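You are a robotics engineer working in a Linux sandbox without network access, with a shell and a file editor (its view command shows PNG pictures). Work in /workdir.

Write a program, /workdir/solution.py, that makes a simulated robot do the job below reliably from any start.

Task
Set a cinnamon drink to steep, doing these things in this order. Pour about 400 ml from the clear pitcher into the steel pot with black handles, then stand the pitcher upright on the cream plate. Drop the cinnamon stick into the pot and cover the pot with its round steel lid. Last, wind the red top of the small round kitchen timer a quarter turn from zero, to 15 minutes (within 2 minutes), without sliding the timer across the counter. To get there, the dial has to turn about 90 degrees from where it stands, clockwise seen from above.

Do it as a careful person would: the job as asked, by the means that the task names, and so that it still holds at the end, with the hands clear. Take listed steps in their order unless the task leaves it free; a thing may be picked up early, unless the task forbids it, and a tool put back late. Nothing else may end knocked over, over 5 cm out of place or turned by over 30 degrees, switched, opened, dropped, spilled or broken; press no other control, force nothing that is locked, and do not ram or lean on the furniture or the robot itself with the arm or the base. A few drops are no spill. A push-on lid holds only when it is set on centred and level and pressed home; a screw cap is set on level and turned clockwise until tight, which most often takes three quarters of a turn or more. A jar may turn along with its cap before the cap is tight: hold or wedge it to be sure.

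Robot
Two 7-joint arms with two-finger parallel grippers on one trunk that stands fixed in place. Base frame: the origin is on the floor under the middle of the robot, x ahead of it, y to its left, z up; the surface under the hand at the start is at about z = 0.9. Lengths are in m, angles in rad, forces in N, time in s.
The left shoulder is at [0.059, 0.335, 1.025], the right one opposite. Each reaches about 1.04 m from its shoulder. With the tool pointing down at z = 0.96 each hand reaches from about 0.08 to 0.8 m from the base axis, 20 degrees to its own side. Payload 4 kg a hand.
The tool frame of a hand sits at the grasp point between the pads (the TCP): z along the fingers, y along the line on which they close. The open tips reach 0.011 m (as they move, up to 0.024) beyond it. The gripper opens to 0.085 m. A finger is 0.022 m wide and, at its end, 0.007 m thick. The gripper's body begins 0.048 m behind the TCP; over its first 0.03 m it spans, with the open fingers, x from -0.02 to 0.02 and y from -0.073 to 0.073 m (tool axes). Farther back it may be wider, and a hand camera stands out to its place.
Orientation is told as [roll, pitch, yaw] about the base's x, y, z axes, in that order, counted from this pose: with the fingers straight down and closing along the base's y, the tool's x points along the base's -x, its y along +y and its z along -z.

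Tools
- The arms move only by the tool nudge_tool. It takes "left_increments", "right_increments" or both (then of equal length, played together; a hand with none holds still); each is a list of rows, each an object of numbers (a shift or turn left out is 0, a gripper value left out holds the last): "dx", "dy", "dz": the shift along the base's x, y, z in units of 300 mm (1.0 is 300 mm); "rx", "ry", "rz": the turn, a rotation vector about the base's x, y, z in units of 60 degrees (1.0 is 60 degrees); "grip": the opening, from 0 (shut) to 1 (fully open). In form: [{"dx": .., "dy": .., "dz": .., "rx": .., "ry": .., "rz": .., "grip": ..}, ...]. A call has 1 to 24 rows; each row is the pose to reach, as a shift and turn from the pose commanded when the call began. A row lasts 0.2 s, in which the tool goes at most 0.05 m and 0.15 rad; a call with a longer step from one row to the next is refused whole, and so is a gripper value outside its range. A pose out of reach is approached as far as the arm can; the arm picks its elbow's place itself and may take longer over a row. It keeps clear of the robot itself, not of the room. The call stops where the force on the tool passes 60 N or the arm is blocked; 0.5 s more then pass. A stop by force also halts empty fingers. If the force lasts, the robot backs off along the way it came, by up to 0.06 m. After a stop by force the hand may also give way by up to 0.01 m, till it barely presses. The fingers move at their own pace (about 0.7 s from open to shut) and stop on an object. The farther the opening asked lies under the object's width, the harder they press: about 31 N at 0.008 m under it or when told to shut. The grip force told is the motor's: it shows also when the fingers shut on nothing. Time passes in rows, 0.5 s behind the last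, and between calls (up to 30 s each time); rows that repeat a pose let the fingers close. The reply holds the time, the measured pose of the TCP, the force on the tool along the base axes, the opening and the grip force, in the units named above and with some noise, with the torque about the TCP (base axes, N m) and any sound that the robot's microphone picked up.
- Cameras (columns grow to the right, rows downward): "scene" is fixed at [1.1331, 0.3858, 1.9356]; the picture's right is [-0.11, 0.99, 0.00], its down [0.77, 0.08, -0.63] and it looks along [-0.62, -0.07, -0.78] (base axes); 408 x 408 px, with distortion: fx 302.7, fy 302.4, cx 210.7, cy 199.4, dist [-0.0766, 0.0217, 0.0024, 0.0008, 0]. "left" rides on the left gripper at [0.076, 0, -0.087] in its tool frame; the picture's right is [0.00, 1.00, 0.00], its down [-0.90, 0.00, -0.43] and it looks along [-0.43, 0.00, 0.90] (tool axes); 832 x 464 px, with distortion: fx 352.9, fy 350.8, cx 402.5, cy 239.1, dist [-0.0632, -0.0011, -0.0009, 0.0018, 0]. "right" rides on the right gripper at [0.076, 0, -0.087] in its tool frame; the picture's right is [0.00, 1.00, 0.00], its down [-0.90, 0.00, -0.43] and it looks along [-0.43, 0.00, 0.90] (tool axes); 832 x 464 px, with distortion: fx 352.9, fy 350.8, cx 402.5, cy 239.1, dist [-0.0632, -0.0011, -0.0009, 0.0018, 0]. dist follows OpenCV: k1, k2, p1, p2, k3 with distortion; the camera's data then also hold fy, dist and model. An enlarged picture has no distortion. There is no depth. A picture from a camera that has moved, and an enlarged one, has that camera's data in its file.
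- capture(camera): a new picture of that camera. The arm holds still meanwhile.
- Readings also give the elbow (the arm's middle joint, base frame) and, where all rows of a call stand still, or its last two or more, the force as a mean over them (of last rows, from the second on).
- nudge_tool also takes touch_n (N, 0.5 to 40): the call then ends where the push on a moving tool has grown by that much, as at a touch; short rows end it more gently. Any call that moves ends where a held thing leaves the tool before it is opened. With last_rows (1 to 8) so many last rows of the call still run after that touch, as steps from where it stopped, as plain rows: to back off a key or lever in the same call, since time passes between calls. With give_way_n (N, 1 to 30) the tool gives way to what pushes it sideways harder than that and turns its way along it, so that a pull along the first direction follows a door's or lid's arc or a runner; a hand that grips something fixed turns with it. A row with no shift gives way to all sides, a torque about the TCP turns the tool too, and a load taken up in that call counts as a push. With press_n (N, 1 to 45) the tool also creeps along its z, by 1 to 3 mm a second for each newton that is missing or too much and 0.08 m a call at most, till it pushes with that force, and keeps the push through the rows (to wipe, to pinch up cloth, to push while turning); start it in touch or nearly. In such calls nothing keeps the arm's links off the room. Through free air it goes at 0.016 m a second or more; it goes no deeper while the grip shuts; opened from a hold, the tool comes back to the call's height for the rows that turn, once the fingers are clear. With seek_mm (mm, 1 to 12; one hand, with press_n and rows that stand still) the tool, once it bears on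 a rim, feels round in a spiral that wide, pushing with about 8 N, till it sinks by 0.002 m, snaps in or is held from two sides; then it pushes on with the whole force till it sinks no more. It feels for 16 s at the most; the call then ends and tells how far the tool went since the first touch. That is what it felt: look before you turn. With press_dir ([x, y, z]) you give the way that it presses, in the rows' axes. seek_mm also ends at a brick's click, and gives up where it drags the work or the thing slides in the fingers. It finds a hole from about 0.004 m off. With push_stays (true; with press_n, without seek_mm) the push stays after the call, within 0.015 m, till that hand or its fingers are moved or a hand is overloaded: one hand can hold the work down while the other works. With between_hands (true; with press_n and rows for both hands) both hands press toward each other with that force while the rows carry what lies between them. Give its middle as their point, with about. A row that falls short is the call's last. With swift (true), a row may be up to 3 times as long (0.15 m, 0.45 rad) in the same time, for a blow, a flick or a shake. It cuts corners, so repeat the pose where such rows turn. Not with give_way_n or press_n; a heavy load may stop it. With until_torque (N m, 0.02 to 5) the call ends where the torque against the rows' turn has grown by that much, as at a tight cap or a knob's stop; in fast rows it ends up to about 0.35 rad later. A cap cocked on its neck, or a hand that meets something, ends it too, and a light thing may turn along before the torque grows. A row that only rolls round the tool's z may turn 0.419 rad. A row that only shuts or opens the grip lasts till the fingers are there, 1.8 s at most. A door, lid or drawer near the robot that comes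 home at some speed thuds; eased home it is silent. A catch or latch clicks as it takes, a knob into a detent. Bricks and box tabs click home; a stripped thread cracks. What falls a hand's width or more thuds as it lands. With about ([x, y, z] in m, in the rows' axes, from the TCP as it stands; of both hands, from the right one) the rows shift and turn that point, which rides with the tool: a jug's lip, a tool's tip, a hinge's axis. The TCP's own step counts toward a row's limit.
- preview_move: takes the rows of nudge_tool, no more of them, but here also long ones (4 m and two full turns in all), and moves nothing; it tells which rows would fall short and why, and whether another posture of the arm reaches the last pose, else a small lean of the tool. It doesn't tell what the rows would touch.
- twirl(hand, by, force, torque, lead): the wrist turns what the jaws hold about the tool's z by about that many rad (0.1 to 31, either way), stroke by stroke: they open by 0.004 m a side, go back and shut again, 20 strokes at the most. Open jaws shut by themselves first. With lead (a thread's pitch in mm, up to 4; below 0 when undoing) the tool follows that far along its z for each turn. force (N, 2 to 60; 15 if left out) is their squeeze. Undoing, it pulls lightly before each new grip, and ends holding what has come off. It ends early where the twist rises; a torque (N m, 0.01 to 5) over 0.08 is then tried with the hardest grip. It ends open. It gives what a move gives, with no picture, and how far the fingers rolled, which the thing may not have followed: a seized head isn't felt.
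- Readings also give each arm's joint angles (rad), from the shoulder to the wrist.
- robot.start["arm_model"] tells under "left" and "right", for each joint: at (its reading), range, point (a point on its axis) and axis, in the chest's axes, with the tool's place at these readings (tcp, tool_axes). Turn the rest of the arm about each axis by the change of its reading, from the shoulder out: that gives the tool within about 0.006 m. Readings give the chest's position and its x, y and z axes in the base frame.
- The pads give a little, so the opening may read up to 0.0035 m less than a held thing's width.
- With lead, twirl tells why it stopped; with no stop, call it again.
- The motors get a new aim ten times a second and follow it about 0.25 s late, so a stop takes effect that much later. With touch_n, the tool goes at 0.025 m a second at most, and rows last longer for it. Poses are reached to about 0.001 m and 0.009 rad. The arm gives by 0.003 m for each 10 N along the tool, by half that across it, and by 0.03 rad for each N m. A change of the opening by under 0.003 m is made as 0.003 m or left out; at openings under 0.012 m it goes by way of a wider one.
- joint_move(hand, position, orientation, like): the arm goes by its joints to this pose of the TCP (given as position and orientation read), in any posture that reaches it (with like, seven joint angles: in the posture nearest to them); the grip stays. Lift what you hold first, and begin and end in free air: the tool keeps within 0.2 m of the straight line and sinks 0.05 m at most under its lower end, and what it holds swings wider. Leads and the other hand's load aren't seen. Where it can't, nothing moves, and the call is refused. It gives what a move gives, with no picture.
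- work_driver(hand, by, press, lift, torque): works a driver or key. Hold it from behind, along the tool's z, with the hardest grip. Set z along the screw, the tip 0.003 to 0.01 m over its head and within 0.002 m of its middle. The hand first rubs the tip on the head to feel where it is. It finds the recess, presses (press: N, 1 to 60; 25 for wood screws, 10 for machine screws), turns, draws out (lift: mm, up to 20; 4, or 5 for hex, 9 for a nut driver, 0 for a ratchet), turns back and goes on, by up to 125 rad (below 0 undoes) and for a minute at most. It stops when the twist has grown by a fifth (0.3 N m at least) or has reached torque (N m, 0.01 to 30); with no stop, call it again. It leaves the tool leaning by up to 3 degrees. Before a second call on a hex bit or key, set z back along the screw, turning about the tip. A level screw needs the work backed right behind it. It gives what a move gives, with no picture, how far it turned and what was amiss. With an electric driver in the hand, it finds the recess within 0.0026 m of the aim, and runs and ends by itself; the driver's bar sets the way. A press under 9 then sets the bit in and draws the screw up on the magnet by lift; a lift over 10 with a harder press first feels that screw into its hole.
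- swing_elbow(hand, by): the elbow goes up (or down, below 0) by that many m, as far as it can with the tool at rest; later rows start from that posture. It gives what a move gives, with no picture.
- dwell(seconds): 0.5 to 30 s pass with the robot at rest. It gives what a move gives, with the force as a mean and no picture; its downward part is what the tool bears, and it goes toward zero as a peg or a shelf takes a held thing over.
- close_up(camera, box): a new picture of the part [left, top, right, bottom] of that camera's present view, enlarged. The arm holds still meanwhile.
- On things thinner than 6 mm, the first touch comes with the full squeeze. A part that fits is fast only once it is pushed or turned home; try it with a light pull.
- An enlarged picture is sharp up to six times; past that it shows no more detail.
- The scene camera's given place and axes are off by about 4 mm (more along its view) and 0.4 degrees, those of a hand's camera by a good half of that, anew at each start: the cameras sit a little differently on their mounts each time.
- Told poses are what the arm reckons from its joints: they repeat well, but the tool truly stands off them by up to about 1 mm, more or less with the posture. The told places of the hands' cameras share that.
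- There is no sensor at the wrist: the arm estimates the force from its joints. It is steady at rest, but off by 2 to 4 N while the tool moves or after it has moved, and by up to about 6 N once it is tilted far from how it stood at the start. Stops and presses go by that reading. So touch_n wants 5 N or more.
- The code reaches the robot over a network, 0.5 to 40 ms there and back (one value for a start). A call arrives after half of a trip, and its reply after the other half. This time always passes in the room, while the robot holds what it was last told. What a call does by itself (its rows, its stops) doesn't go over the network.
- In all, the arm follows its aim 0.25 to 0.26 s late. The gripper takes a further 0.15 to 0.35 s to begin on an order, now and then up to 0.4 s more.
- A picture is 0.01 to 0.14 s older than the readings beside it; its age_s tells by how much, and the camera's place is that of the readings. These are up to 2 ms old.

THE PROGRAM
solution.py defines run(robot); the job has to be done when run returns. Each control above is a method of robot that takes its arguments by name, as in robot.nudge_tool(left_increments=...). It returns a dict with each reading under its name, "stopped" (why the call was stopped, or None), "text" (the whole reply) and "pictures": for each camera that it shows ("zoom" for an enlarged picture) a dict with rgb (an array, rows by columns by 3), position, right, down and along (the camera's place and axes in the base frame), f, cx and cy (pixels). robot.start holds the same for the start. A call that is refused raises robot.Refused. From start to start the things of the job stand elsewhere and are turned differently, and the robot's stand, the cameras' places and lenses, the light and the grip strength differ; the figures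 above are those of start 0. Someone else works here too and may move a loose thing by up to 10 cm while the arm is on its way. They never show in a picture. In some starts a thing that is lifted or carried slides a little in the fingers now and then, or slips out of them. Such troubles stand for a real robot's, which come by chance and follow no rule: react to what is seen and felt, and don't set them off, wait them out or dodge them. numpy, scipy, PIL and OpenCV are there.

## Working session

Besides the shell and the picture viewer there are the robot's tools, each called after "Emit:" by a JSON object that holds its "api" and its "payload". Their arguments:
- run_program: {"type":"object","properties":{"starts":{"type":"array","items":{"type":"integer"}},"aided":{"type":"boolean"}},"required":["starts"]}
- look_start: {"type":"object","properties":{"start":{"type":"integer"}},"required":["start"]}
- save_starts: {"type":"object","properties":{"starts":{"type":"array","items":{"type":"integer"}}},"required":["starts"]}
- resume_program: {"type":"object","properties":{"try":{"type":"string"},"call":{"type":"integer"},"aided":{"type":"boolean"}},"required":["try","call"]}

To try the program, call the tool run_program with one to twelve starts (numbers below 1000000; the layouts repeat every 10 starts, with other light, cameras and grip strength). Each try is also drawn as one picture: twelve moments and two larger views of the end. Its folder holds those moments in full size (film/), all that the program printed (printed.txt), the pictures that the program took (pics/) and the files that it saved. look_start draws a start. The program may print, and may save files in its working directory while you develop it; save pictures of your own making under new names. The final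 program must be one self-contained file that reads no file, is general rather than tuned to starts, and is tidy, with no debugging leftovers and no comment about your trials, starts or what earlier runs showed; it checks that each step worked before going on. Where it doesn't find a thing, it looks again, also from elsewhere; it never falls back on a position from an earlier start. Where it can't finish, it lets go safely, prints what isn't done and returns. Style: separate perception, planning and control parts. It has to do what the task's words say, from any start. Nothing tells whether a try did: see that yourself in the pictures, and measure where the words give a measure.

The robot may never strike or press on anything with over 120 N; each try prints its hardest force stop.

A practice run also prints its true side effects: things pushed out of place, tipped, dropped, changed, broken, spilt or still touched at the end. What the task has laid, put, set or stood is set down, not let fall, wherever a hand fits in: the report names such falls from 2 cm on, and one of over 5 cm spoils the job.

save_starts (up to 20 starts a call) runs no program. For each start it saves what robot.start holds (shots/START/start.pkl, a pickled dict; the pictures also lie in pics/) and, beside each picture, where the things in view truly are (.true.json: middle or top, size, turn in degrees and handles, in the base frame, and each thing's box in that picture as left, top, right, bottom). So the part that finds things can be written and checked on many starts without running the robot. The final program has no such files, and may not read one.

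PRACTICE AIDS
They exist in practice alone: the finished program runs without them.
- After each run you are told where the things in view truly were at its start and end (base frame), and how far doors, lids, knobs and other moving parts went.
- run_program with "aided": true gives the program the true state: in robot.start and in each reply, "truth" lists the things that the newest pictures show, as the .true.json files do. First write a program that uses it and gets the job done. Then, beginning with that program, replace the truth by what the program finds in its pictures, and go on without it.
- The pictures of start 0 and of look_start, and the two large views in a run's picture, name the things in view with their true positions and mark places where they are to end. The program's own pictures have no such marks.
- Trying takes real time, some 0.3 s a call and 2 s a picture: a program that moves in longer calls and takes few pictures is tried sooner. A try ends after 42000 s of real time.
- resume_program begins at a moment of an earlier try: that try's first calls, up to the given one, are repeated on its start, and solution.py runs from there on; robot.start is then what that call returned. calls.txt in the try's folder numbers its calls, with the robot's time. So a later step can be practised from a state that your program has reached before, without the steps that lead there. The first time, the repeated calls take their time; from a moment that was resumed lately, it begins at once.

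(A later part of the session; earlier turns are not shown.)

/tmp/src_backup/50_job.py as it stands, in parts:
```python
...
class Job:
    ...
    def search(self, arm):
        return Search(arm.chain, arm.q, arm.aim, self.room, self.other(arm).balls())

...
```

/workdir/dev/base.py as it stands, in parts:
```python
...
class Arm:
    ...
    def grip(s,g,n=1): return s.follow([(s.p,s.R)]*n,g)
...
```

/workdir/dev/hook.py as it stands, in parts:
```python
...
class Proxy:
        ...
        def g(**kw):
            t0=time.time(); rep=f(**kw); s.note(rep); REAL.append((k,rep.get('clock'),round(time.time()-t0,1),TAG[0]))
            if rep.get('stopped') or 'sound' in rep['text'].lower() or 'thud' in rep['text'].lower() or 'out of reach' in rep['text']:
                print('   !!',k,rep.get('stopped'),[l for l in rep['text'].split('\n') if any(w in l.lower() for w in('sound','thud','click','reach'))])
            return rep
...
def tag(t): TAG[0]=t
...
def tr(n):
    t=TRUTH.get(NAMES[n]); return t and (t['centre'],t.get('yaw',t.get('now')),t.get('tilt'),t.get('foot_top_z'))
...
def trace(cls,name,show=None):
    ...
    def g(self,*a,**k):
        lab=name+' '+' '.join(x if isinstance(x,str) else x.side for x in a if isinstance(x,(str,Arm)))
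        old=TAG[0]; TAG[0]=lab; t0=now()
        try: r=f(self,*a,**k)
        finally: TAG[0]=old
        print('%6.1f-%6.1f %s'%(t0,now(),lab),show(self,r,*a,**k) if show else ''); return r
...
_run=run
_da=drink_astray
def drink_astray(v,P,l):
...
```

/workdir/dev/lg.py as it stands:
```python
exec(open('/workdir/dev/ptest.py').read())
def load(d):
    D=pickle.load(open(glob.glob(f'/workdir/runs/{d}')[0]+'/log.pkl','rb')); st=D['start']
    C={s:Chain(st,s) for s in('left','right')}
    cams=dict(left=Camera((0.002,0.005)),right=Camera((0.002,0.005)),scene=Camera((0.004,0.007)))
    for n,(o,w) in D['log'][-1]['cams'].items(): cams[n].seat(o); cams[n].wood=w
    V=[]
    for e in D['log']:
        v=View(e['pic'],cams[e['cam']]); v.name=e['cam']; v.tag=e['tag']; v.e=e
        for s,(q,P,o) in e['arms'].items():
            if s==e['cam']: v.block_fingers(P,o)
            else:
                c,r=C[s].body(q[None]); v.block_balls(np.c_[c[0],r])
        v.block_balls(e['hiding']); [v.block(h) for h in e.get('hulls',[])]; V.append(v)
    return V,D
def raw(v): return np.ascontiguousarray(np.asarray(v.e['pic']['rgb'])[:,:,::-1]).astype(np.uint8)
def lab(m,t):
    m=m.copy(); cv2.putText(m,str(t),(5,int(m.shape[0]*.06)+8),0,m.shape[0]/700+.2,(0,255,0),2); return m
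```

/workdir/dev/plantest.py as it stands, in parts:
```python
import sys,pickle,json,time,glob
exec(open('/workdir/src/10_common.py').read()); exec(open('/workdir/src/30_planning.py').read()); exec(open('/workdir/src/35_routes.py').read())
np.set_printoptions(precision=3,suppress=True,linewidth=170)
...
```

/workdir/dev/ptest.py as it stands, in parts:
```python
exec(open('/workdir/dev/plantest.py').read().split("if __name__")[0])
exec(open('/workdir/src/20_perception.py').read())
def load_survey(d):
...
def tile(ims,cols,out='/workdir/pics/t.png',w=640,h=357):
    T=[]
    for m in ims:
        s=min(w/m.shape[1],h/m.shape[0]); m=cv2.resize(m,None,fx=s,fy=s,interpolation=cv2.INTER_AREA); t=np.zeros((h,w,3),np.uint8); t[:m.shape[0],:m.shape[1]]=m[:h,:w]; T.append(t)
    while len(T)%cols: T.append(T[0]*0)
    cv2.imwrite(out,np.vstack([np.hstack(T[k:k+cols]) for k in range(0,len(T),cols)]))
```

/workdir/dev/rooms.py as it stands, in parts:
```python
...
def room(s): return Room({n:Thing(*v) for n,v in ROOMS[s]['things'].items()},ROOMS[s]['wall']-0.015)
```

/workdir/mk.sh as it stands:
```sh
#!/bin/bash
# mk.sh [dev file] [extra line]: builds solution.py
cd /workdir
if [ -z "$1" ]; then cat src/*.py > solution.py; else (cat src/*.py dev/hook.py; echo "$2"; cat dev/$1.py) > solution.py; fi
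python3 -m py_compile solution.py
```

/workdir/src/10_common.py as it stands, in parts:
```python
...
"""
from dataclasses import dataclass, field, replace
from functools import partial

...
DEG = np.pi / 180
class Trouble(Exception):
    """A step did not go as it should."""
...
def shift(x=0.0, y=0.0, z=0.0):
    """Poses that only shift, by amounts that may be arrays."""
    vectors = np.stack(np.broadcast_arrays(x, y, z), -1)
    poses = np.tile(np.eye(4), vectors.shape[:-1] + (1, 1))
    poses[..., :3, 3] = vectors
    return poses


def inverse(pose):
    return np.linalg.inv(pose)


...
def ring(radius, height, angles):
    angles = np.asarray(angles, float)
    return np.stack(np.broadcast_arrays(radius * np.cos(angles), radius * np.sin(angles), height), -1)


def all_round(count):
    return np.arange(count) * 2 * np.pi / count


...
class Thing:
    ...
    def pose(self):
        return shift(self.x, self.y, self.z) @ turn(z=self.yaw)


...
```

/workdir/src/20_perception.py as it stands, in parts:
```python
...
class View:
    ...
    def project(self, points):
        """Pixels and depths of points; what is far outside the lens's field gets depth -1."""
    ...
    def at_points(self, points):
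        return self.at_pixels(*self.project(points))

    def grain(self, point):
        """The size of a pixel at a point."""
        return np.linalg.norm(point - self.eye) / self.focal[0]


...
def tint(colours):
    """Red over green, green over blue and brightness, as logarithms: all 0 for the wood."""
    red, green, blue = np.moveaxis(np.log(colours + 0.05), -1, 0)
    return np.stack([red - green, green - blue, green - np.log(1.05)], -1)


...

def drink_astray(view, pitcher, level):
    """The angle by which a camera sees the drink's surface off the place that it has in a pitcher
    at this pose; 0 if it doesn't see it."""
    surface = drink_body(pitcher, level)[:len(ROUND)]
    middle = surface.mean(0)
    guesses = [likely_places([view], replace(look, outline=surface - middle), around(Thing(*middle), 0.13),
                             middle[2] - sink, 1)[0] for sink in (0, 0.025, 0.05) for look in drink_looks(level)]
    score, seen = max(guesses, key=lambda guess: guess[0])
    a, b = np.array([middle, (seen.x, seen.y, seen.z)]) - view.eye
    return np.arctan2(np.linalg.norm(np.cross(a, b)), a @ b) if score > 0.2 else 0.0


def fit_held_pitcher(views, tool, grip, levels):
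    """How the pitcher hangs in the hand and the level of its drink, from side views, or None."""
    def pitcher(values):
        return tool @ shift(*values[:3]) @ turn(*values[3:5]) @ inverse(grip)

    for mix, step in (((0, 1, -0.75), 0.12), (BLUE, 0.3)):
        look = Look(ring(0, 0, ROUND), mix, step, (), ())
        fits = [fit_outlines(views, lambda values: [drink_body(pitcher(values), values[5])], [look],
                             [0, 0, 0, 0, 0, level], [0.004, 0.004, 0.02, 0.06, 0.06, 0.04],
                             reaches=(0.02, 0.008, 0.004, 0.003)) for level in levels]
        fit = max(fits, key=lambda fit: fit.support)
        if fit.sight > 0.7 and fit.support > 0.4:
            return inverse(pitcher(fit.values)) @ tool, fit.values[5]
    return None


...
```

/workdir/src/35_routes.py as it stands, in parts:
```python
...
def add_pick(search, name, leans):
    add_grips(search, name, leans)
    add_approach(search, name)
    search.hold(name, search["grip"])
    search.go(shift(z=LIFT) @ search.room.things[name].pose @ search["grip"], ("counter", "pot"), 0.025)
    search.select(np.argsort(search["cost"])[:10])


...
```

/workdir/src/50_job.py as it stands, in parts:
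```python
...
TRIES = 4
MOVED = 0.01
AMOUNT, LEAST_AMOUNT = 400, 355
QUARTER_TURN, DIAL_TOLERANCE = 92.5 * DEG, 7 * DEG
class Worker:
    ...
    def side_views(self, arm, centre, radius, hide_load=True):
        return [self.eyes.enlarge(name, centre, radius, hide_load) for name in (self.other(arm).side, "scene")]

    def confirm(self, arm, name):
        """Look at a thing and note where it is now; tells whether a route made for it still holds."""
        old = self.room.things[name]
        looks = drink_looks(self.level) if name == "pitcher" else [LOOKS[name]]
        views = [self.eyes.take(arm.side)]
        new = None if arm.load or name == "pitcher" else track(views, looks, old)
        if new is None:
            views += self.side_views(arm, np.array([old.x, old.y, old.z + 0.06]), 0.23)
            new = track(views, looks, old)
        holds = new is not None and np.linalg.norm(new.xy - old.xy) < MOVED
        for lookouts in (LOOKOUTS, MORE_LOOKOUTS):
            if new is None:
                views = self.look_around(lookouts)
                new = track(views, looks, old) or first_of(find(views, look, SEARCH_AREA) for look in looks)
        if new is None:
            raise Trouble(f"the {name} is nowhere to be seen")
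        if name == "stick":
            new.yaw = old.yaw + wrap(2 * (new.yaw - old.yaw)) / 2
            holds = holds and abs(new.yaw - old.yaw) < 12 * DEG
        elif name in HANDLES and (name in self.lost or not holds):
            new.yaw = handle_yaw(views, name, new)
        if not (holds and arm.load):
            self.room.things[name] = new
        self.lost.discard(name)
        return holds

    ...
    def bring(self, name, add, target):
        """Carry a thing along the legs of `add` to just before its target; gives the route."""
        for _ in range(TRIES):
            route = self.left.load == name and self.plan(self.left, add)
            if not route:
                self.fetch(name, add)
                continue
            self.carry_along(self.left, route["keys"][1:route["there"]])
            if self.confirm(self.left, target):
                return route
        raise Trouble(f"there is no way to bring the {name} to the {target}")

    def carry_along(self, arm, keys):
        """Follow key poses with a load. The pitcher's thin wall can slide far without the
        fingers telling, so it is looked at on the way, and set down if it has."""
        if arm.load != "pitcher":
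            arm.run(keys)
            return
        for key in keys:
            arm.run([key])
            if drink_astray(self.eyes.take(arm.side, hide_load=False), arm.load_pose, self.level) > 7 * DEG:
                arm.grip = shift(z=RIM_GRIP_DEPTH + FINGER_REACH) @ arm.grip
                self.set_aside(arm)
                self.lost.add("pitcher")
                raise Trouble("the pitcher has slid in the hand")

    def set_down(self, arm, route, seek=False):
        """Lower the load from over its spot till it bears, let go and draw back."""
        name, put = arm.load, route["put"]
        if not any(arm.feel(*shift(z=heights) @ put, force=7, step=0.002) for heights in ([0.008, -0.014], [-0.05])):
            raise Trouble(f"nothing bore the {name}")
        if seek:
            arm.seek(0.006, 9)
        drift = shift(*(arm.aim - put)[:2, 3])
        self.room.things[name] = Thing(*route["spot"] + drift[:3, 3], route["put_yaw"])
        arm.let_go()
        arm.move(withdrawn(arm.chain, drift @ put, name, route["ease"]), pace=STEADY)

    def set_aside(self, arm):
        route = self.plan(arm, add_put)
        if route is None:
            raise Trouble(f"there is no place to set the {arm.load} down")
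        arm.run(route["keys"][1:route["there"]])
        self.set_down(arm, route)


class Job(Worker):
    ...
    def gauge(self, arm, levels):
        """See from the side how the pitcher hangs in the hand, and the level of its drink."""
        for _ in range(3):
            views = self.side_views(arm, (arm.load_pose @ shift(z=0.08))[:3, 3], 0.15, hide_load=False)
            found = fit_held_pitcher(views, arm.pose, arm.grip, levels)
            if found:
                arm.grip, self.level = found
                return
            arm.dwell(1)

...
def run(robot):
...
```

View /workdir/runs/028_start25/film.png

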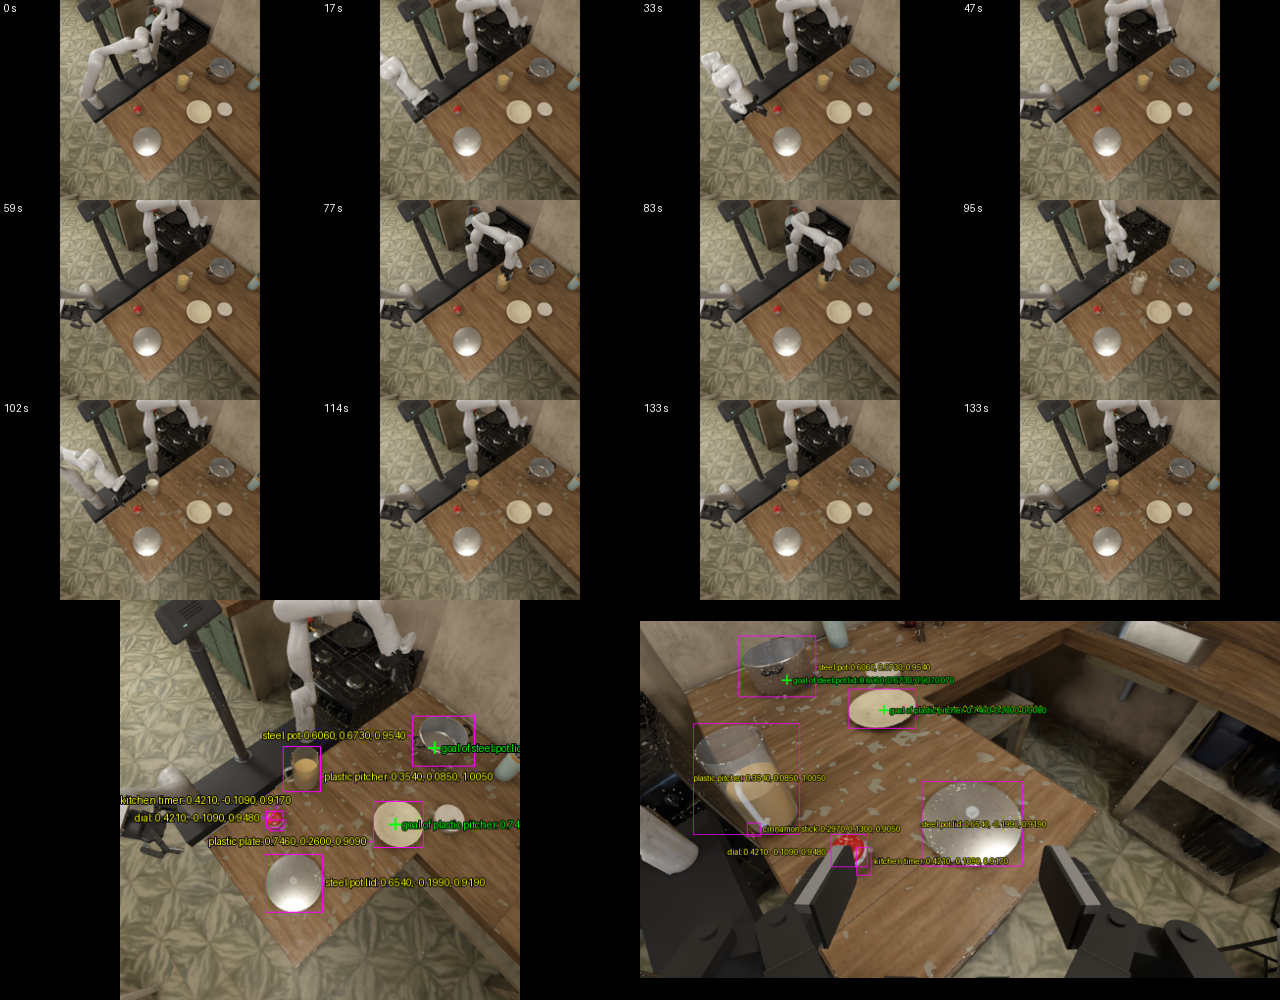

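```bash
cd /workdir; for s in 21 20 24; do echo == $s; grep -v "^ *!! nudge_tool stopped in row [0-9]* (.* hand): the force on the tool changed" runs/028_start$s/log.txt | sed -n '/Done: drop/,$p' | grep -v "come_to\|set_down\|bring" | cut -c1-230 ; done
```

```text
== 21
Done: drop the stick in
 171.2- 171.2 confirm left lid True (0.4885 -0.2078 0.900 y-0) views62 true ([0.49, -0.209, 0.919], 163.0, 0, [0.9, 0.939])
 171.2- 174.2 feel  touched False z-end -0.0011 F [-2.  -1.4  0.7] op 0.0499
 171.2- 176.1 close_on left lid op 0.0276 gf 28.8 F [-1.1 -1.1  1.1]
 193.2- 193.2 confirm left pot True (0.3366 0.6636 0.900 y63) views67 true ([0.34, 0.665, 0.954], -117.0, 0, [0.9, 1.008])
 193.2- 197.1 feel  touched True z-end 0.0198 F [-1.3 -1.9  0.3] op 0.0276
 199.6- 199.6 lid_is_home  False lid (0.3370 0.6623 1.004 y0) pot (0.3382 0.6653 0.900 y63) true ([0.338, 0.665, 1.025], -97.0, 1, [1.002, 1.048]) ([0.34, 0.665, 0.954], -117.0, 0, [0.9, 1.008])
 202.7- 202.7 confirm left lid True (0.3369 0.6627 1.004 y0) views69 true ([0.338, 0.665, 1.025], -97.0, 1, [1.002, 1.048])
 202.7- 205.7 feel  touched False z-end -0.0003 F [-1.2  0.8  0.9] op 0.0504
 202.7- 207.6 close_on left lid op 0.0276 gf 28.7 F [-1.1  0.9  0.7]
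 210.7- 210.7 confirm left pot True (0.3382 0.6653 0.900 y63) views74 true ([0.34, 0.665, 0.954], -117.0, 0, [0.9, 1.008])
 210.7- 215.7 feel  touched True z-end 0.0148 F [-0.7  0.  -0.1] op 0.0276
 215.7- 232.6 seek  
 236.1- 236.1 lid_is_home  True lid (0.3445 0.6610 1.002 y0) pot (0.3382 0.6653 0.900 y63) true ([0.345, 0.662, 1.023], -99.0, 0, [1.003, 1.042]) ([0.346, 0.664, 0.954], -119.0, 0, [0.9, 1.008])
Done: cover the pot
 242.1- 242.1 confirm right timer True (0.3994 -0.0104 0.900 y0) views76 true ([0.4, -0.011, 0.917], -137.0, 0, [0.9, 0.934])
 246.8- 246.8 confirm right timer True (0.4007 -0.0106 0.900 y0) views79 true ([0.4, -0.011, 0.917], -137.0, 0, [0.9, 0.934])
 255.1- 255.1 confirm right timer True (0.4004 -0.0094 0.900 y0) views82 true ([0.4, -0.011, 0.917], -137.0, 0, [0.9, 0.934])
 265.3- 265.3 confirm right timer True (0.4013 -0.0096 0.900 y0) views85 true ([0.4, -0.011, 0.917], -137.0, 0, [0.9, 0.934])
 236.1- 265.3 see_scale right 132.9221205356 true ([0.4, -0.011, 0.917], -137.0, 0, [0.9, 0.934]) ([0.4, -0.011, 0.948], 0.0, None, None)
 267.7- 267.7 confirm right timer True (0.4014 -0.0099 0.900 y133) views88 true ([0.4, -0.011, 0.917], -137.0, 0, [0.9, 0.934])
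 267.7- 271.3 feel  touched True z-end 0.0107 F [-0.4  0.9  0.5] op 0.0341
 271.3- 279.2 press_and_turn  [ 0.4062 -0.005   1.0041] F [-0.9 -0.3 -1.2] T [-0.23 -0.11 -0.16] op 0.0455
 283.9- 283.9 confirm right timer True (0.4023 -0.0103 0.900 y133) views89 true ([0.4, -0.011, 0.917], -138.0, 0, [0.9, 0.934])
 279.2- 283.9 see_scale right 132.33042331983785 true ([0.4, -0.011, 0.917], -138.0, 0, [0.9, 0.934]) ([0.4, -0.011, 0.948], 80.9, None, None)
 236.1- 283.9 turn_dial  asked 92.5 wound 78.8 true ([0.4, -0.011, 0.948], 80.9, None, None) ([0.4, -0.011, 0.917], -138.0, 0, [0.9, 0.934])
 286.4- 286.4 confirm right timer True (0.4024 -0.0097 0.900 y132) views92 true ([0.4, -0.011, 0.917], -138.0, 0, [0.9, 0.934])
 283.9- 286.4 see_scale right 133.08219919380795 true ([0.4, -0.011, 0.917], -138.0, 0, [0.9, 0.934]) ([0.4, -0.011, 0.948], 80.6, None, None)
 288.7- 288.7 confirm right timer True (0.4020 -0.0097 0.900 y133) views95 true ([0.4, -0.011, 0.917], -138.0, 0, [0.9, 0.934])
 288.7- 292.3 feel  touched True z-end 0.0110 F [0.  0.4 1.3] op 0.0341
 292.3- 297.5 press_and_turn  [ 0.4071 -0.0058  1.0019] F [-0.7  0.9 -1.3] T [-0.06 -0.26 -0.2 ] op 0.038
 300.0- 300.0 confirm right timer True (0.4025 -0.0096 0.900 y133) views96 true ([0.401, -0.011, 0.917], -138.0, 0, [0.9, 0.934])
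 297.5- 300.0 see_scale right 132.86770048991397 true ([0.401, -0.011, 0.917], -138.0, 0, [0.9, 0.934]) ([0.401, -0.011, 0.948], 93.0, None, None)
 283.9- 300.0 turn_dial  asked 13.7 wound 92.0 true ([0.401, -0.011, 0.948], 93.0, None, None) ([0.401, -0.011, 0.917], -138.0, 0, [0.9, 0.934])
Done: wind the timer
== 20
Done: drop the stick in
 146.1- 146.1 confirm left lid True (0.5501 -0.1221 0.900 y0) views51 true ([0.551, -0.123, 0.919], -175.0, 0, [0.9, 0.939])
 146.1- 148.8 feel  touched False z-end -0.0010 F [0.3 2.2 1.2] op 0.0501
 146.1- 150.6 close_on left lid op 0.0277 gf 21.7 F [0.1 0.9 0.1]
 163.7- 163.7 confirm left pot True (0.5650 0.7275 0.900 y165) views56 true ([0.565, 0.729, 0.954], 164.0, 0, [0.9, 1.008])
 163.7- 168.7 feel  touched True z-end 0.0133 F [ 0.9 -0.3  1.2] op 0.0277
 170.9- 170.9 lid_is_home  True lid (0.5664 0.7274 1.002 y0) pot (0.5650 0.7275 0.900 y165) true ([0.567, 0.728, 1.023], -95.0, 0, [1.003, 1.042]) ([0.565, 0.729, 0.954], 164.0, 0, [0.9, 1.008])
Done: cover the pot
 175.7- 175.7 confirm right timer True (0.2813 -0.0577 0.900 y0) views58 true ([0.28, -0.058, 0.917], 164.0, 0, [0.9, 0.934])
 179.6- 179.6 confirm right timer True (0.2804 -0.0566 0.900 y0) views61 true ([0.28, -0.058, 0.917], 164.0, 0, [0.9, 0.934])
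 170.9- 179.6 see_scale right 73.74784454868653 true ([0.28, -0.058, 0.917], 164.0, 0, [0.9, 0.934]) ([0.28, -0.058, 0.948], 0.0, None, None)
 181.9- 181.9 confirm right timer True (0.2807 -0.0564 0.900 y74) views64 true ([0.28, -0.058, 0.917], 164.0, 0, [0.9, 0.934])
 181.9- 185.3 feel  touched True z-end 0.0114 F [0.3 0.7 2.6] op 0.0336
 185.3- 192.9 press_and_turn  [ 0.286  -0.0503  1.0103] F [0.5 1.  0.5] T [-0.33  0.16 -0.07] op 0.0347
 197.8- 197.8 confirm right timer True (0.2804 -0.0558 0.900 y74) views65 true ([0.28, -0.058, 0.917], 163.0, 0, [0.9, 0.934])
 192.9- 197.8 see_scale right 72.22666979489766 true ([0.28, -0.058, 0.917], 163.0, 0, [0.9, 0.934]) ([0.28, -0.058, 0.948], 89.1, None, None)
 170.9- 197.8 turn_dial  asked 92.5 wound 89.5 true ([0.28, -0.058, 0.948], 89.1, None, None) ([0.28, -0.058, 0.917], 163.0, 0, [0.9, 0.934])
Done: wind the timer
== 24
Done: drop the stick in
 205.2- 205.2 confirm left lid True (0.5194 -0.0506 0.900 y-0) views71 true ([0.52, -0.05, 0.919], 107.0, 0, [0.9, 0.939])
 205.2- 208.2 feel  touched False z-end 0.0006 F [ 0.  -0.5  0. ] op 0.0497
 205.2- 209.6 close_on left lid op 0.0277 gf 39.2 F [-0.2 -0.3  0.7]
 221.9- 221.9 confirm left pot True (0.5458 0.8310 0.900 y270) views76 true ([0.546, 0.831, 0.954], 90.0, 0, [0.9, 1.008])
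 221.9- 226.3 feel  touched True z-end 0.0198 F [ 0.6 -0.4 -1.5] op 0.0277
 228.5- 228.5 lid_is_home  True lid (0.5457 0.8303 1.003 y0) pot (0.5458 0.8310 0.900 y270) true ([0.546, 0.831, 1.023], -170.0, 0, [1.003, 1.042]) ([0.546, 0.831, 0.954], 90.0, 0, [0.9, 1.008])
Done: cover the pot
 236.8- 236.8 confirm left timer True (0.3684 0.1618 0.900 y0) views78 true ([0.368, 0.162, 0.917], -83.0, 0, [0.9, 0.934])
 240.6- 240.6 confirm left timer True (0.3677 0.1622 0.900 y0) views81 true ([0.368, 0.162, 0.917], -83.0, 0, [0.9, 0.934])
 247.0- 247.0 confirm left timer True (0.3678 0.1624 0.900 y0) views84 true ([0.368, 0.162, 0.917], -83.0, 0, [0.9, 0.934])
 251.0- 251.0 confirm left timer True (0.3681 0.1624 0.900 y0) views87 true ([0.368, 0.162, 0.917], -83.0, 0, [0.9, 0.934])
 232.4- 251.0 see_scale left 183.37254891137368 true ([0.368, 0.162, 0.917], -83.0, 0, [0.9, 0.934]) ([0.368, 0.162, 0.948], 0.0, None, None)
 253.4- 253.4 confirm left timer True (0.3685 0.1629 0.900 y183) views90 true ([0.368, 0.162, 0.917], -83.0, 0, [0.9, 0.934])
 253.4- 257.0 feel  touched True z-end 0.0115 F [-0.1 -1.   0.7] op 0.0338
 257.0- 264.1 press_and_turn  [0.3754 0.159  1.0093] F [-0.5 -1.2 -0.8] T [ 0.28 -0.12 -0.23] op 0.0385
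 273.4- 273.4 confirm left timer True (0.3682 0.1624 0.900 y183) views91 true ([0.368, 0.162, 0.917], -84.0, 0, [0.9, 0.934])
 264.1- 273.4 see_scale left 186.35107799844215 true ([0.368, 0.162, 0.917], -84.0, 0, [0.9, 0.934]) ([0.368, 0.162, 0.948], 89.8, None, None)
 228.5- 273.4 turn_dial  asked 92.5 wound 88.8 true ([0.368, 0.162, 0.948], 89.8, None, None) ([0.368, 0.162, 0.917], -84.0, 0, [0.9, 0.934])
Done: wind the timer
```

```bash
cd /workdir; python3 - <<'E'
p='src/20_perception.py'; s=open(p).read()
a=s.index('def drink_astray('); b=s.index('def fit_held_pitcher(')
s=s[:a]+s[b:]
s=s.replace('''def fit_held_pitcher(views, tool, grip, levels):
    """How the pitcher hangs in the hand and the level of its drink, from side views, or None."""''','''def fit_held_pitcher(views, tool, grip, levels, slides):
    """The grip by which the pitcher hangs and the level of its drink, from side views, or None.
    The search starts from each of the levels and of the slides in the fingers."""''')
s=s.replace('''                             [0, 0, 0, 0, 0, level], [0.004, 0.004, 0.02, 0.06, 0.06, 0.04],
                             reaches=(0.02, 0.008, 0.004, 0.003)) for level in levels]''','''                             [0, 0, slide, 0, 0, level], [0.004, 0.004, 0.02, 0.06, 0.06, 0.04],
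                             reaches=(0.02, 0.008, 0.004, 0.003)) for level in levels for slide in slides]''')
open(p,'w').write(s)
p='src/10_common.py'; s=open(p).read()
s=s.replace(', replace\n','\n'); open(p,'w').write(s)
p='src/35_routes.py'; s=open(p).read()
s=s.replace('''@ search["grip"], ("counter", "pot"), 0.025)''','''@ search["grip"], (*search.room.things, "counter"), 0.025)''')
open(p,'w').write(s)
p='src/50_job.py'; s=open(p).read()
a=s.index('    def carry_along('); b=s.index('    def set_down(')
s=s[:a]+'''    def check_hang(self, arm):
        """The pitcher's thin wall can slide far without the fingers telling. If it has, set it down."""
        found = self.see_hang(arm, [self.level], (0, 0.02, 0.04))
        if found and found[0][2, 3] - arm.grip[2, 3] > MOST_SLIDE:
            arm.grip = found[0]
            self.set_aside(arm)
            self.lost.add("pitcher")
            raise Trouble("the pitcher has slid in the hand")

'''+s[b:]
s=s.replace('''            self.carry_along(self.left, route["keys"][1:route["there"]])
''','''            self.left.run(route["keys"][1:2])
            if name == "pitcher":
                self.check_hang(self.left)
            self.left.run(route["keys"][2:route["there"]])
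''')
s=s.replace('MOVED = 0.01\n','MOVED, MOST_SLIDE = 0.01, 0.022\n')
s=s.replace('''    def confirm(self, arm, name):''','''    def see_hang(self, arm, levels, slides):
        """The grip by which the pitcher hangs and the level of its drink, or None."""
        views = self.side_views(arm, (arm.load_pose @ shift(z=0.07))[:3, 3], 0.16, hide_load=False)
        return fit_held_pitcher(views, arm.pose, arm.grip, levels, slides)

    def confirm(self, arm, name):''')
s=s.replace('''        """See from the side how the pitcher hangs in the hand, and the level of its drink."""
        for _ in range(3):
            views = self.side_views(arm, (arm.load_pose @ shift(z=0.08))[:3, 3], 0.15, hide_load=False)
            found = fit_held_pitcher(views, arm.pose, arm.grip, levels)
''','''        """Note how the pitcher hangs and how much it holds, once the drink is calm enough to tell."""
        for _ in range(3):
            found = self.see_hang(arm, levels, (0,))
''')
open(p,'w').write(s)
p='dev/hook.py'; s=open(p).read()
s=s[:s.index('_da=drink_astray')]
s+='''trace(Worker,'see_hang',lambda J,r,arm,*a:r and f"level {r[1]:.4f} slide {r[0][2,3]-arm.grip[2,3]:.4f} foot {(arm.pose@inverse(r[0]))[:3,3]} tilt {np.arccos((arm.pose@inverse(r[0]))[2,2])/DEG:.1f} views{len(LOG)} true {tr('pitcher')}")
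'''
open(p,'w').write(s)
E
cat > /tmp/a.py <<'E'
exec(open('/workdir/dev/lg.py').read())
import time
for d in sorted(glob.glob('/workdir/runs/019_*')+glob.glob('/workdir/runs/02[018]_*')):
    d=d.split('/')[-1]
    try: V,D=load(d)
    except Exception as e: print(d,e); continue
    for k,v in enumerate(V):
        if v.name=='scene' and v.tag.startswith('gauge') and V[k-1].name=='scene':
            q,T,o=v.e['arms']['left']; g=v.e['loads']['left'][1]; t0=time.time()
            r=fit_held_pitcher([V[k-2],v],T,g,[v.e['level']],(0,.02,.04)); tp=v.e['truth'].get('plastic pitcher',{})
            print(d,r and 'slide %.4f level %.4f foot %.4f'%(r[0][2,3]-g[2,3],r[1],(T@inverse(r[0]))[2,3]),'true foot %.4f'%(np.mean(tp.get('foot_top_z',[0,0]))-.1*np.cos(tp.get('tilt',0)*DEG)),round(time.time()-t0,2))
E
python3 /tmp/a.py
```

```text
019_start1 slide 0.0012 level 0.1207 foot 0.9386 true foot 0.9377 0.16
019_start17 slide 0.0004 level 0.1175 foot 0.9391 true foot 0.9417 0.16
019_start2 slide -0.0014 level 0.1162 foot 0.9422 true foot 0.9424 0.17
019_start4 slide 0.0011 level 0.1191 foot 0.9393 true foot 0.9420 0.16
019_start5 slide 0.0005 level 0.1169 foot 0.9299 true foot 0.9296 0.16
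019_start6 slide 0.0011 level 0.1189 foot 0.9394 true foot 0.9382 0.15
019_start8 slide 0.0013 level 0.1192 foot 0.9341 true foot 0.9345 0.18
019_start9 slide 0.0011 level 0.1183 foot 0.9369 true foot 0.9397 0.17
021_start20 slide -0.0000 level 0.1174 foot 0.9411 true foot 0.9425 0.16
021_start22 slide -0.0002 level 0.1196 foot 0.9393 true foot 0.9410 0.18
021_start24 slide 0.0010 level 0.1193 foot 0.9376 true foot 0.9407 0.16
021_start25 slide 0.0000 level 0.1216 foot 0.9291 true foot 0.9296 0.16
021_start27 slide 0.0010 level 0.1169 foot 0.9412 true foot 0.9430 0.18
021_start28 slide 0.0000 level 0.1171 foot 0.9344 true foot 0.9345 0.16
021_start29 slide -0.0003 level 0.1185 foot 0.9394 true foot 0.9407 0.16
028_start20 slide 0.0275 level 0.1181 foot 0.9085 true foot 0.9092 0.16
028_start21 slide 0.0068 level 0.1175 foot 0.9326 true foot 0.9317 0.34
028_start24 slide 0.0037 level 0.1182 foot 0.9367 true foot 0.9390 0.16
```

```bash
cd /workdir
./mk.sh x_full
```

```text
(no output)
```

Emit:
{"api": "run_program", "payload": {"starts": [48,49,45], "aided": true}}

```text
start 48: the program ran to its end; ended at 1044 s after 534 calls; force stops 0; side effects: none; picture: runs/029_start48/film.png
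truly, at the start (base frame, m): plastic pitcher middle [0.319, 0.21, 1.0], turned -81.0 degrees; steel pot middle [0.601, 0.777, 0.954], turned 139.0 degrees; plastic plate middle [0.538, 0.271, 0.909], turned -179.0 degrees; cinnamon stick middle [0.566, 0.053, 0.905], turned -128.0 degrees; steel pot lid middle [0.548, -0.245, 0.919], turned 15.0 degrees; dial middle [0.361, -0.206, 0.948], turned to 0.0 degrees (shut 0.0, open 355.0); kitchen timer middle [0.361, -0.206, 0.917], turned 170.0 degrees
truly, at the end (base frame, m): plastic pitcher middle [0.319, 0.21, 1.0], turned -81.0 degrees; steel pot middle [0.601, 0.777, 0.954], turned 139.0 degrees; plastic plate middle [0.538, 0.271, 0.909], turned -179.0 degrees; cinnamon stick middle [0.566, 0.053, 0.905], turned -128.0 degrees; steel pot lid middle [0.548, -0.245, 0.919], turned 15.0 degrees; dial middle [0.361, -0.206, 0.948], turned to 0.0 degrees (shut 0.0, open 355.0); kitchen timer middle [0.361, -0.206, 0.917], turned 170.0 degrees
truly, parts that move: dial turns from 0 (shut) to 355 (open) degrees: 0 at the start, 0 to 0 on the way, 0 at the end

start 49: the program ran to its end; ended at 293 s after 136 calls; force stops 0; side effects: none; picture: runs/029_start49/film.png
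truly, at the start (base frame, m): plastic pitcher middle [0.413, 0.39, 1.0], turned -86.0 degrees; steel pot middle [0.525, 0.843, 0.954], turned 11.0 degrees; plastic plate middle [0.607, 0.311, 0.909], turned 94.0 degrees; cinnamon stick middle [0.395, 0.155, 0.905], turned 97.0 degrees; steel pot lid middle [0.672, 0.05, 0.919], turned 65.0 degrees; dial middle [0.35, 0.016, 0.948], turned to 0.0 degrees (shut 0.0, open 355.0); kitchen timer middle [0.35, 0.016, 0.917], turned 27.0 degrees
truly, at the end (base frame, m): plastic pitcher middle [0.413, 0.39, 1.0], turned -86.0 degrees; steel pot middle [0.525, 0.843, 0.954], turned 11.0 degrees; plastic plate middle [0.607, 0.311, 0.909], turned 94.0 degrees; cinnamon stick middle [0.395, 0.155, 0.905], turned 97.0 degrees; steel pot lid middle [0.672, 0.05, 0.919], turned 65.0 degrees; dial middle [0.35, 0.016, 0.948], turned to 0.0 degrees (shut 0.0, open 355.0); kitchen timer middle [0.35, 0.016, 0.917], turned 27.0 degrees
truly, parts that move: dial turns from 0 (shut) to 355 (open) degrees: 0 at the start, 0 to 0 on the way, 0 at the end

start 45: the program ran to its end; ended at 339 s after 193 calls; force stops 0; side effects: none; picture: runs/029_start45/film.png
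truly, at the start (base frame, m): plastic pitcher middle [0.485, 0.336, 1.0], turned -91.0 degrees; steel pot middle [0.606, 0.673, 0.954], turned -115.0 degrees; plastic plate middle [0.746, 0.26, 0.909], turned 0.0 degrees; cinnamon stick middle [0.321, 0.125, 0.905], turned -64.0 degrees; steel pot lid middle [0.654, -0.199, 0.919], turned -167.0 degrees; dial middle [0.421, -0.109, 0.948], turned to 0.0 degrees (shut 0.0, open 355.0); kitchen timer middle [0.421, -0.109, 0.917], turned -99.0 degrees
truly, at the end (base frame, m): plastic pitcher middle [0.751, 0.243, 1.005], turned 108.0 degrees; steel pot middle [0.602, 0.674, 0.954], turned -120.0 degrees; plastic plate middle [0.746, 0.26, 0.909], turned 0.0 degrees; steel pot lid middle [0.6, 0.676, 1.023], turned -87.0 degrees; dial middle [0.421, -0.109, 0.948], turned to 88.2 degrees (shut 0.0, open 355.0); kitchen timer middle [0.421, -0.109, 0.917], turned -99.0 degrees
truly, parts that move: dial turns from 0 (shut) to 355 (open) degrees: 0 at the start, 0 to 90.1 on the way, 88.2 at the end
```

```bash
cd /workdir; for s in 48 49; do echo == $s; cut -c1-260 runs/029_start$s/log.txt | head -50; done
```

```text
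== 48
  18.0-  59.5 look_around  
   0.0-  59.5 survey  level 0.0808 wall 0.901 spots 250 pot(0.5992 0.7756 0.900 y321) plate(0.5372 0.2714 0.900 y0) lid(0.5479 -0.2434 0.900 y-0) disc(0.7859 0.3802 0.900 y0) timer(0.3610 -0.2049 0.900 y-0) stick(0.5654 0.0540 0.900 y52) pitcher(0.1029 -0.4410
Done: find the things
  86.5- 106.8 look_around  
 106.8- 123.1 look_around  
  86.5- 123.1 confirm right pitcher False (0.2889 0.2299 0.900 y81) views29 true ([0.319, 0.21, 1.0], -81.0, 0, [0.9, 1.1])
  59.5- 123.1 come_to right pitcher False lean 0 ar 40 side 1 cost 7.03
 138.6- 183.8 look_around  
 138.6- 183.8 confirm right pitcher False (0.1017 -0.4389 0.900 y21) views44 true ([0.319, 0.21, 1.0], -81.0, 0, [0.9, 1.1])
 123.1- 183.8 come_to right pitcher False lean 12 ar -110 side 1 cost 2.52
 191.0- 214.4 look_around  
 191.0- 214.4 confirm right pitcher False (0.1010 -0.4691 0.900 y48) views55 true ([0.319, 0.21, 1.0], -81.0, 0, [0.9, 1.1])
 183.8- 214.4 come_to right pitcher False lean 0 ar -110 side 1 cost 4.10
 220.3- 264.1 look_around  
 220.3- 264.1 confirm right pitcher False (0.1005 -0.4705 0.900 y48) views69 true ([0.319, 0.21, 1.0], -81.0, 0, [0.9, 1.1])
 214.4- 264.1 come_to right pitcher False lean 0 ar 40 side -1 cost 2.93
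Trouble: the pitcher does not stay where it is
 264.1- 264.1 recover  
 273.5- 325.6 look_around  
 273.5- 325.6 confirm right pitcher False (0.1013 -0.4688 0.900 y48) views83 true ([0.319, 0.21, 1.0], -81.0, 0, [0.9, 1.1])
 264.1- 325.6 come_to right pitcher False lean 0 ar -40 side -1 cost 3.29
 335.1- 387.4 look_around  
 335.1- 387.4 confirm right pitcher False (0.1010 -0.4698 0.900 y48) views97 true ([0.319, 0.21, 1.0], -81.0, 0, [0.9, 1.1])
 325.6- 387.4 come_to right pitcher False lean 0 ar -40 side -1 cost 3.25
 393.4- 444.5 look_around  
 393.4- 444.5 confirm right pitcher False (0.1011 -0.4698 0.900 y48) views111 true ([0.319, 0.21, 1.0], -81.0, 0, [0.9, 1.1])
 387.4- 444.5 come_to right pitcher False lean 0 ar 40 side -1 cost 3.07
 450.4- 498.7 look_around  
 450.4- 498.7 confirm right pitcher False (0.1008 -0.4703 0.900 y81) views125 true ([0.319, 0.21, 1.0], -81.0, 0, [0.9, 1.1])
 444.5- 498.7 come_to right pitcher False lean 0 ar 40 side -1 cost 3.07
Trouble: the pitcher does not stay where it is
 498.7- 498.7 recover  
 506.6- 559.5 look_around  
 506.6- 559.5 confirm right pitcher False (0.1015 -0.4424 0.900 y108) views139 true ([0.319, 0.21, 1.0], -81.0, 0, [0.9, 1.1])
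 498.7- 559.5 come_to right pitcher False lean 0 ar -40 side -1 cost 3.29
 567.9- 588.3 look_around  
 588.3- 604.7 look_around  
 567.9- 604.7 confirm right pitcher False (0.2902 0.2295 0.900 y84) views156 true ([0.319, 0.21, 1.0], -81.0, 0, [0.9, 1.1])
 559.5- 604.7 come_to right pitcher False lean 0 ar -60 side -1 cost 4.94
 615.0- 660.9 look_around  
 660.9- 691.5 look_around  
 615.0- 691.5 confirm right pitcher False (0.1013 -0.4448 0.900 y105) views180 true ([0.319, 0.21, 1.0], -81.0, 0, [0.9, 1.1])
 604.7- 691.5 come_to right pitcher False lean 12 ar -110 side 1 cost 2.46
 700.7- 722.5 look_around  
 722.5- 739.9 look_around  
 700.7- 739.9 confirm right pitcher False (0.2902 0.2289 0.900 y84) views197 true ([0.319, 0.21, 1.0], -81.0, 0, [0.9, 1.1])
 691.5- 739.9 come_to right pitcher False lean 0 ar 110 side 1 cost 4.88
Trouble: the pitcher does not stay where it is
 739.9- 742.6 recover  
 759.0- 807.5 look_around  
== 49
  18.2-  59.7 look_around  
Trouble: the pitcher is nowhere to be seen
  59.7-  59.7 recover  
  59.7-  98.7 look_around  
  98.7- 137.3 look_around  
Trouble: the pitcher is nowhere to be seen
 137.3- 137.3 recover  
 137.3- 177.1 look_around  
 177.1- 215.7 look_around  
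Trouble: the pitcher is nowhere to be seen
 215.7- 215.7 recover  
 215.7- 254.8 look_around  
 254.8- 293.4 look_around  
Trouble: the pitcher is nowhere to be seen
 293.4- 293.4 recover  
Not done: find the things
Not done: pour the drink
Not done: stand the pitcher on the plate
Not done: drop the stick in
Not done: cover the pot
Not done: wind the timer
```

```bash
cd /workdir; grep -v "^ *!! nudge_tool stopped in row [0-9]* (.* hand): the force on the tool changed" runs/029_start45/log.txt | cut -c1-240
```

```text
  17.7-  59.5 look_around  
   0.0-  59.5 survey  level 0.1194 wall 0.905 spots 223 pot(0.6057 0.6714 0.900 y66) plate(0.7461 0.2587 0.900 y-0) lid(0.6545 -0.1996 0.900 y0) disc(0.8693 0.4328 0.900 y-0) timer(0.4213 -0.1096 0.900 y0) stick(0.3215 0.1244 0.900 y116) pi
Done: find the things
  75.6-  75.6 confirm left pitcher True (0.4863 0.3163 0.900 y81) views17 true ([0.485, 0.336, 1.0], -91.0, 0, [0.9, 1.1])
  59.5-  75.6 come_to left pitcher True lean 0 ar -110 side 1 cost 2.70
  75.6-  79.2 feel  touched False z-end -0.0003 F [-0.7 -0.2  0.9] op 0.0304
  75.6-  80.5 close_on left pitcher op 0.0056 gf 32.1 F [-3.1  1.1  1. ]
  84.2-  84.2 see_hang left level 0.1176 slide 0.0004 foot [0.5434 0.3259 0.9808] tilt 8.7 views21 true ([0.529, 0.351, 1.078], -92.0, 9, [0.967, 1.19])
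  89.0-  89.0 confirm left pot True (0.6057 0.6714 0.900 y66) views26 true ([0.606, 0.673, 0.954], -115.0, 0, [0.9, 1.008])
  59.5-  89.0 bring pitcher pot cost 1.74 zmax 1.16 way 2.705260340591211 aside 0.0 entry [-0.03  0.12  0.  ]
  92.0-  92.0 confirm left pot True (0.6057 0.6714 0.900 y66) views31 true ([0.606, 0.673, 0.954], -115.0, 0, [0.9, 1.008])
 108.2- 108.2 see_hang left level 0.0708 slide -0.0000 foot [0.4373 0.1765 0.9293] tilt 3.2 views35 true ([0.447, 0.194, 1.029], -133.0, 2, [0.926, 1.133])
 108.2- 108.2 gauge left level 0.0708 poured 382 foot [0.4373 0.1765 0.9293] up [-0.0213  0.0509  0.9985] true ([0.447, 0.194, 1.029], -133.0, 2, [0.926, 1.133])
Done: pour the drink
 110.5- 110.5 see_hang left level 0.0727 slide -0.0004 foot [0.4876 0.1941 0.9857] tilt 1.4 views39 true ([0.503, 0.204, 1.086], -151.0, 1, [0.985, 1.187])
 119.4- 119.4 confirm left plate True (0.7461 0.2587 0.900 y-0) views44 true ([0.746, 0.26, 0.909], 0.0, 0, [0.9, 0.918])
 108.2- 119.4 bring pitcher plate cost 3.36 zmax 1.16 ease 0.13962634015954636
 119.4- 124.3 feel  touched True z-end 0.0150 F [-0.4  0.7 -5. ] op 0.0056
 119.4- 127.7 set_down left 
 127.7- 170.4 look_around  
 127.7- 170.4 confirm left pitcher False (0.7489 0.2601 0.904 y276) views58 true ([0.751, 0.243, 1.005], 108.0, 0, [0.905, 1.105])
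Done: stand the pitcher on the plate
 170.4- 170.4 stick_is_in  False true ([0.321, 0.125, 0.905], -64.0, 0, [0.9, 0.91])
 176.6- 176.6 confirm left stick True (0.3210 0.1250 0.900 y117) views59 true ([0.321, 0.125, 0.905], -64.0, 0, [0.9, 0.91])
 170.4- 176.6 come_to left stick True lean 0 ar 180 side None cost 1.19
 176.6- 179.7 feel  touched False z-end 0.0004 F [-1.2  0.4  1.3] op 0.04
 176.6- 180.8 close_on left stick op 0.0152 gf 10.7 F [-1.3  0.2  1.6]
 189.9- 189.9 confirm left pot True (0.6057 0.6714 0.900 y66) views64 true ([0.606, 0.673, 0.954], -115.0, 0, [0.9, 1.008])
 170.4- 189.9 bring stick pot cost 0.99 zmax 1.07 ease 0.20943951023931956
 189.9- 195.2 feel  touched False z-end 0.0000 F [ 0.  -1.3  0.1] op 0.0152
 198.1- 198.1 confirm left pot True (0.6025 0.6714 0.900 y66) views65 true ([0.606, 0.673, 0.954], -115.0, 0, [0.9, 1.008])
 198.1- 198.1 stick_is_in  True true ([0.603, 0.676, 0.917], 51.0, 12, [0.906, 0.927])
Done: drop the stick in
 207.3- 207.3 confirm left lid True (0.6529 -0.1990 0.900 y0) views67 true ([0.654, -0.199, 0.919], -167.0, 0, [0.9, 0.939])
 198.1- 207.3 come_to left lid True lean 20 ar 320 side None cost 4.29
 207.3- 210.1 feel  touched False z-end 0.0005 F [-0.9 -0.1  1.5] op 0.0504
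 207.3- 211.9 close_on left lid op 0.0276 gf 32.4 F [-1.1 -0.4  1.1]
 225.2- 225.2 confirm left pot True (0.6025 0.6714 0.900 y66) views72 true ([0.606, 0.673, 0.954], -115.0, 0, [0.9, 1.008])
 198.1- 225.2 bring lid pot cost 0.97 zmax 1.10 ease 0
 225.2- 229.9 feel  touched True z-end 0.0182 F [ 0.2 -0.2 -0.2] op 0.0276
 225.2- 232.1 set_down left 
 232.1- 232.1 lid_is_home  False lid (0.6025 0.6702 1.005 y0) pot (0.6041 0.6729 0.900 y66) true ([0.603, 0.671, 1.026], -88.0, 2, [1.002, 1.049]) ([0.606, 0.673, 0.954], -115.0, 0, [0.9, 1.008])
 236.1- 236.1 confirm left lid True (0.6017 0.6691 1.005 y-0) views74 true ([0.603, 0.671, 1.026], -88.0, 2, [1.002, 1.049])
 232.1- 236.1 come_to left lid True lean 20 ar 40 side None cost 1.28
 236.1- 238.9 feel  touched False z-end -0.0006 F [-0.6 -0.2  1.6] op 0.0504
 236.1- 240.2 close_on left lid op 0.0276 gf 33.2 F [-0.5  0.   1.6]
 244.2- 244.2 confirm left pot True (0.6041 0.6729 0.900 y66) views79 true ([0.606, 0.673, 0.954], -115.0, 0, [0.9, 1.008])
 232.1- 244.2 bring lid pot cost 0.68 zmax 1.10 ease 0
 244.2- 248.8 feel  touched True z-end 0.0154 F [-0.3  0.5  2.1] op 0.0276
 248.8- 266.0 seek  
 244.2- 269.5 set_down left 
 269.5- 269.5 lid_is_home  True lid (0.6008 0.6745 1.002 y0) pot (0.6041 0.6729 0.900 y66) true ([0.6, 0.676, 1.023], -87.0, 0, [1.003, 1.042]) ([0.602, 0.674, 0.954], -120.0, 0, [0.9, 1.008])
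Done: cover the pot
 276.4- 276.4 confirm right timer True (0.4207 -0.1097 0.900 y0) views81 true ([0.421, -0.109, 0.917], -99.0, 0, [0.9, 0.934])
 281.1- 281.1 confirm right timer True (0.4209 -0.1101 0.900 y0) views84 true ([0.421, -0.109, 0.917], -99.0, 0, [0.9, 0.934])
 285.1- 285.1 confirm right timer True (0.4220 -0.1099 0.900 y0) views87 true ([0.421, -0.109, 0.917], -99.0, 0, [0.9, 0.934])
 294.9- 294.9 confirm right timer True (0.4206 -0.1090 0.900 y-0) views90 true ([0.421, -0.109, 0.917], -99.0, 0, [0.9, 0.934])
 307.4- 307.4 confirm right timer True (0.4224 -0.1091 0.900 y-0) views93 true ([0.421, -0.109, 0.917], -99.0, 0, [0.9, 0.934])
 269.5- 307.4 see_scale right 170.82284028292972 true ([0.421, -0.109, 0.917], -99.0, 0, [0.9, 0.934]) ([0.421, -0.109, 0.948], 0.0, None, None)
 309.9- 309.9 confirm right timer True (0.4217 -0.1090 0.900 y171) views96 true ([0.421, -0.109, 0.917], -99.0, 0, [0.9, 0.934])
 307.4- 309.9 come_to right timer True lean 0 ar 330 side None cost 0.43
 309.9- 313.5 feel  touched True z-end 0.0107 F [-2.1 -0.3  1.1] op 0.0345
 313.5- 320.7 press_and_turn  [ 0.4283 -0.1047  1.0083] F [0.5 0.8 0.6] T [-0.31  0.14  0.08] op 0.0393
 327.4- 327.4 confirm right timer True (0.4220 -0.1086 0.900 y171) views97 true ([0.421, -0.109, 0.917], -99.0, 0, [0.9, 0.934])
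 320.7- 327.4 see_scale right 170.52290082549305 true ([0.421, -0.109, 0.917], -99.0, 0, [0.9, 0.934]) ([0.421, -0.109, 0.948], 89.3, None, None)
 269.5- 327.4 turn_dial  asked 92.5 wound 89.1 true ([0.421, -0.109, 0.948], 89.3, None, None) ([0.421, -0.109, 0.917], -99.0, 0, [0.9, 0.934])
Done: wind the timer
```

```bash
cd /workdir; cat > /tmp/a.py <<'E'
exec(open('/workdir/dev/lg.py').read())
ims=[]
for d,xy in (('029_start48',(.316,.191)),('029_start49',(.413,.371))):
    V,D=load(d); V=V[:12]
    for k,v in enumerate(V):
        px,dd=v.project(np.array([[*xy,1.0]])); x,y=px[0].astype(int); r=int(0.15/v.grain(np.array([*xy,1.0])))
        if dd[0]<0 or not (0<x<v.size[0] and 0<y<v.size[1]): continue
        m=cv2.copyMakeBorder(raw(v),400,400,400,400,0)[y+400-r:y+400+r,x+400-r:x+400+r]
        c,s=v.at_points((ring(.025,1.019,all_round(8))+(*xy,0))[None])
        print(d,k,v.name,s.mean(),np.median(tint(c[0]),0).round(2))
        ims.append(lab(cv2.resize(m,(300,300)),f'{d[-2:]} {k} {v.name}'))
tile(ims,6,w=300,h=300)
E
python3 /tmp/a.py
```

```text
029_start48 0 left 1.0 [-0.11  0.04  0.49]
029_start48 1 right 1.0 [-0.12 -0.03  0.53]
029_start48 3 right 1.0 [-0.15 -0.11  0.51]
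029_start48 5 right 1.0 [-0.15 -0.12  0.62]
029_start48 8 left 1.0 [-0.08  0.09  0.53]
029_start48 9 left 0.0 [-0.1   0.06  0.45]
029_start48 11 scene 1.0 [-0.15 -0.12  0.66]
029_start49 0 left 1.0 [-0.1   0.04  0.54]
029_start49 1 right 1.0 [-0.16 -0.16  0.43]
029_start49 3 right 0.375 [ 0.    0.   -3.04]
029_start49 5 right 1.0 [-0.16 -0.17  0.51]
029_start49 6 left 0.0 [-0.1   0.   -0.28]
029_start49 7 left 1.0 [-0.09  0.08  0.61]
029_start49 8 left 0.0 [-0.2  -0.32 -0.78]
029_start49 9 left 1.0 [-0.08  0.12  0.52]
029_start49 10 left 0.625 [-0.09  0.06  0.52]
029_start49 11 scene 1.0 [-0.1   0.04  0.45]
```

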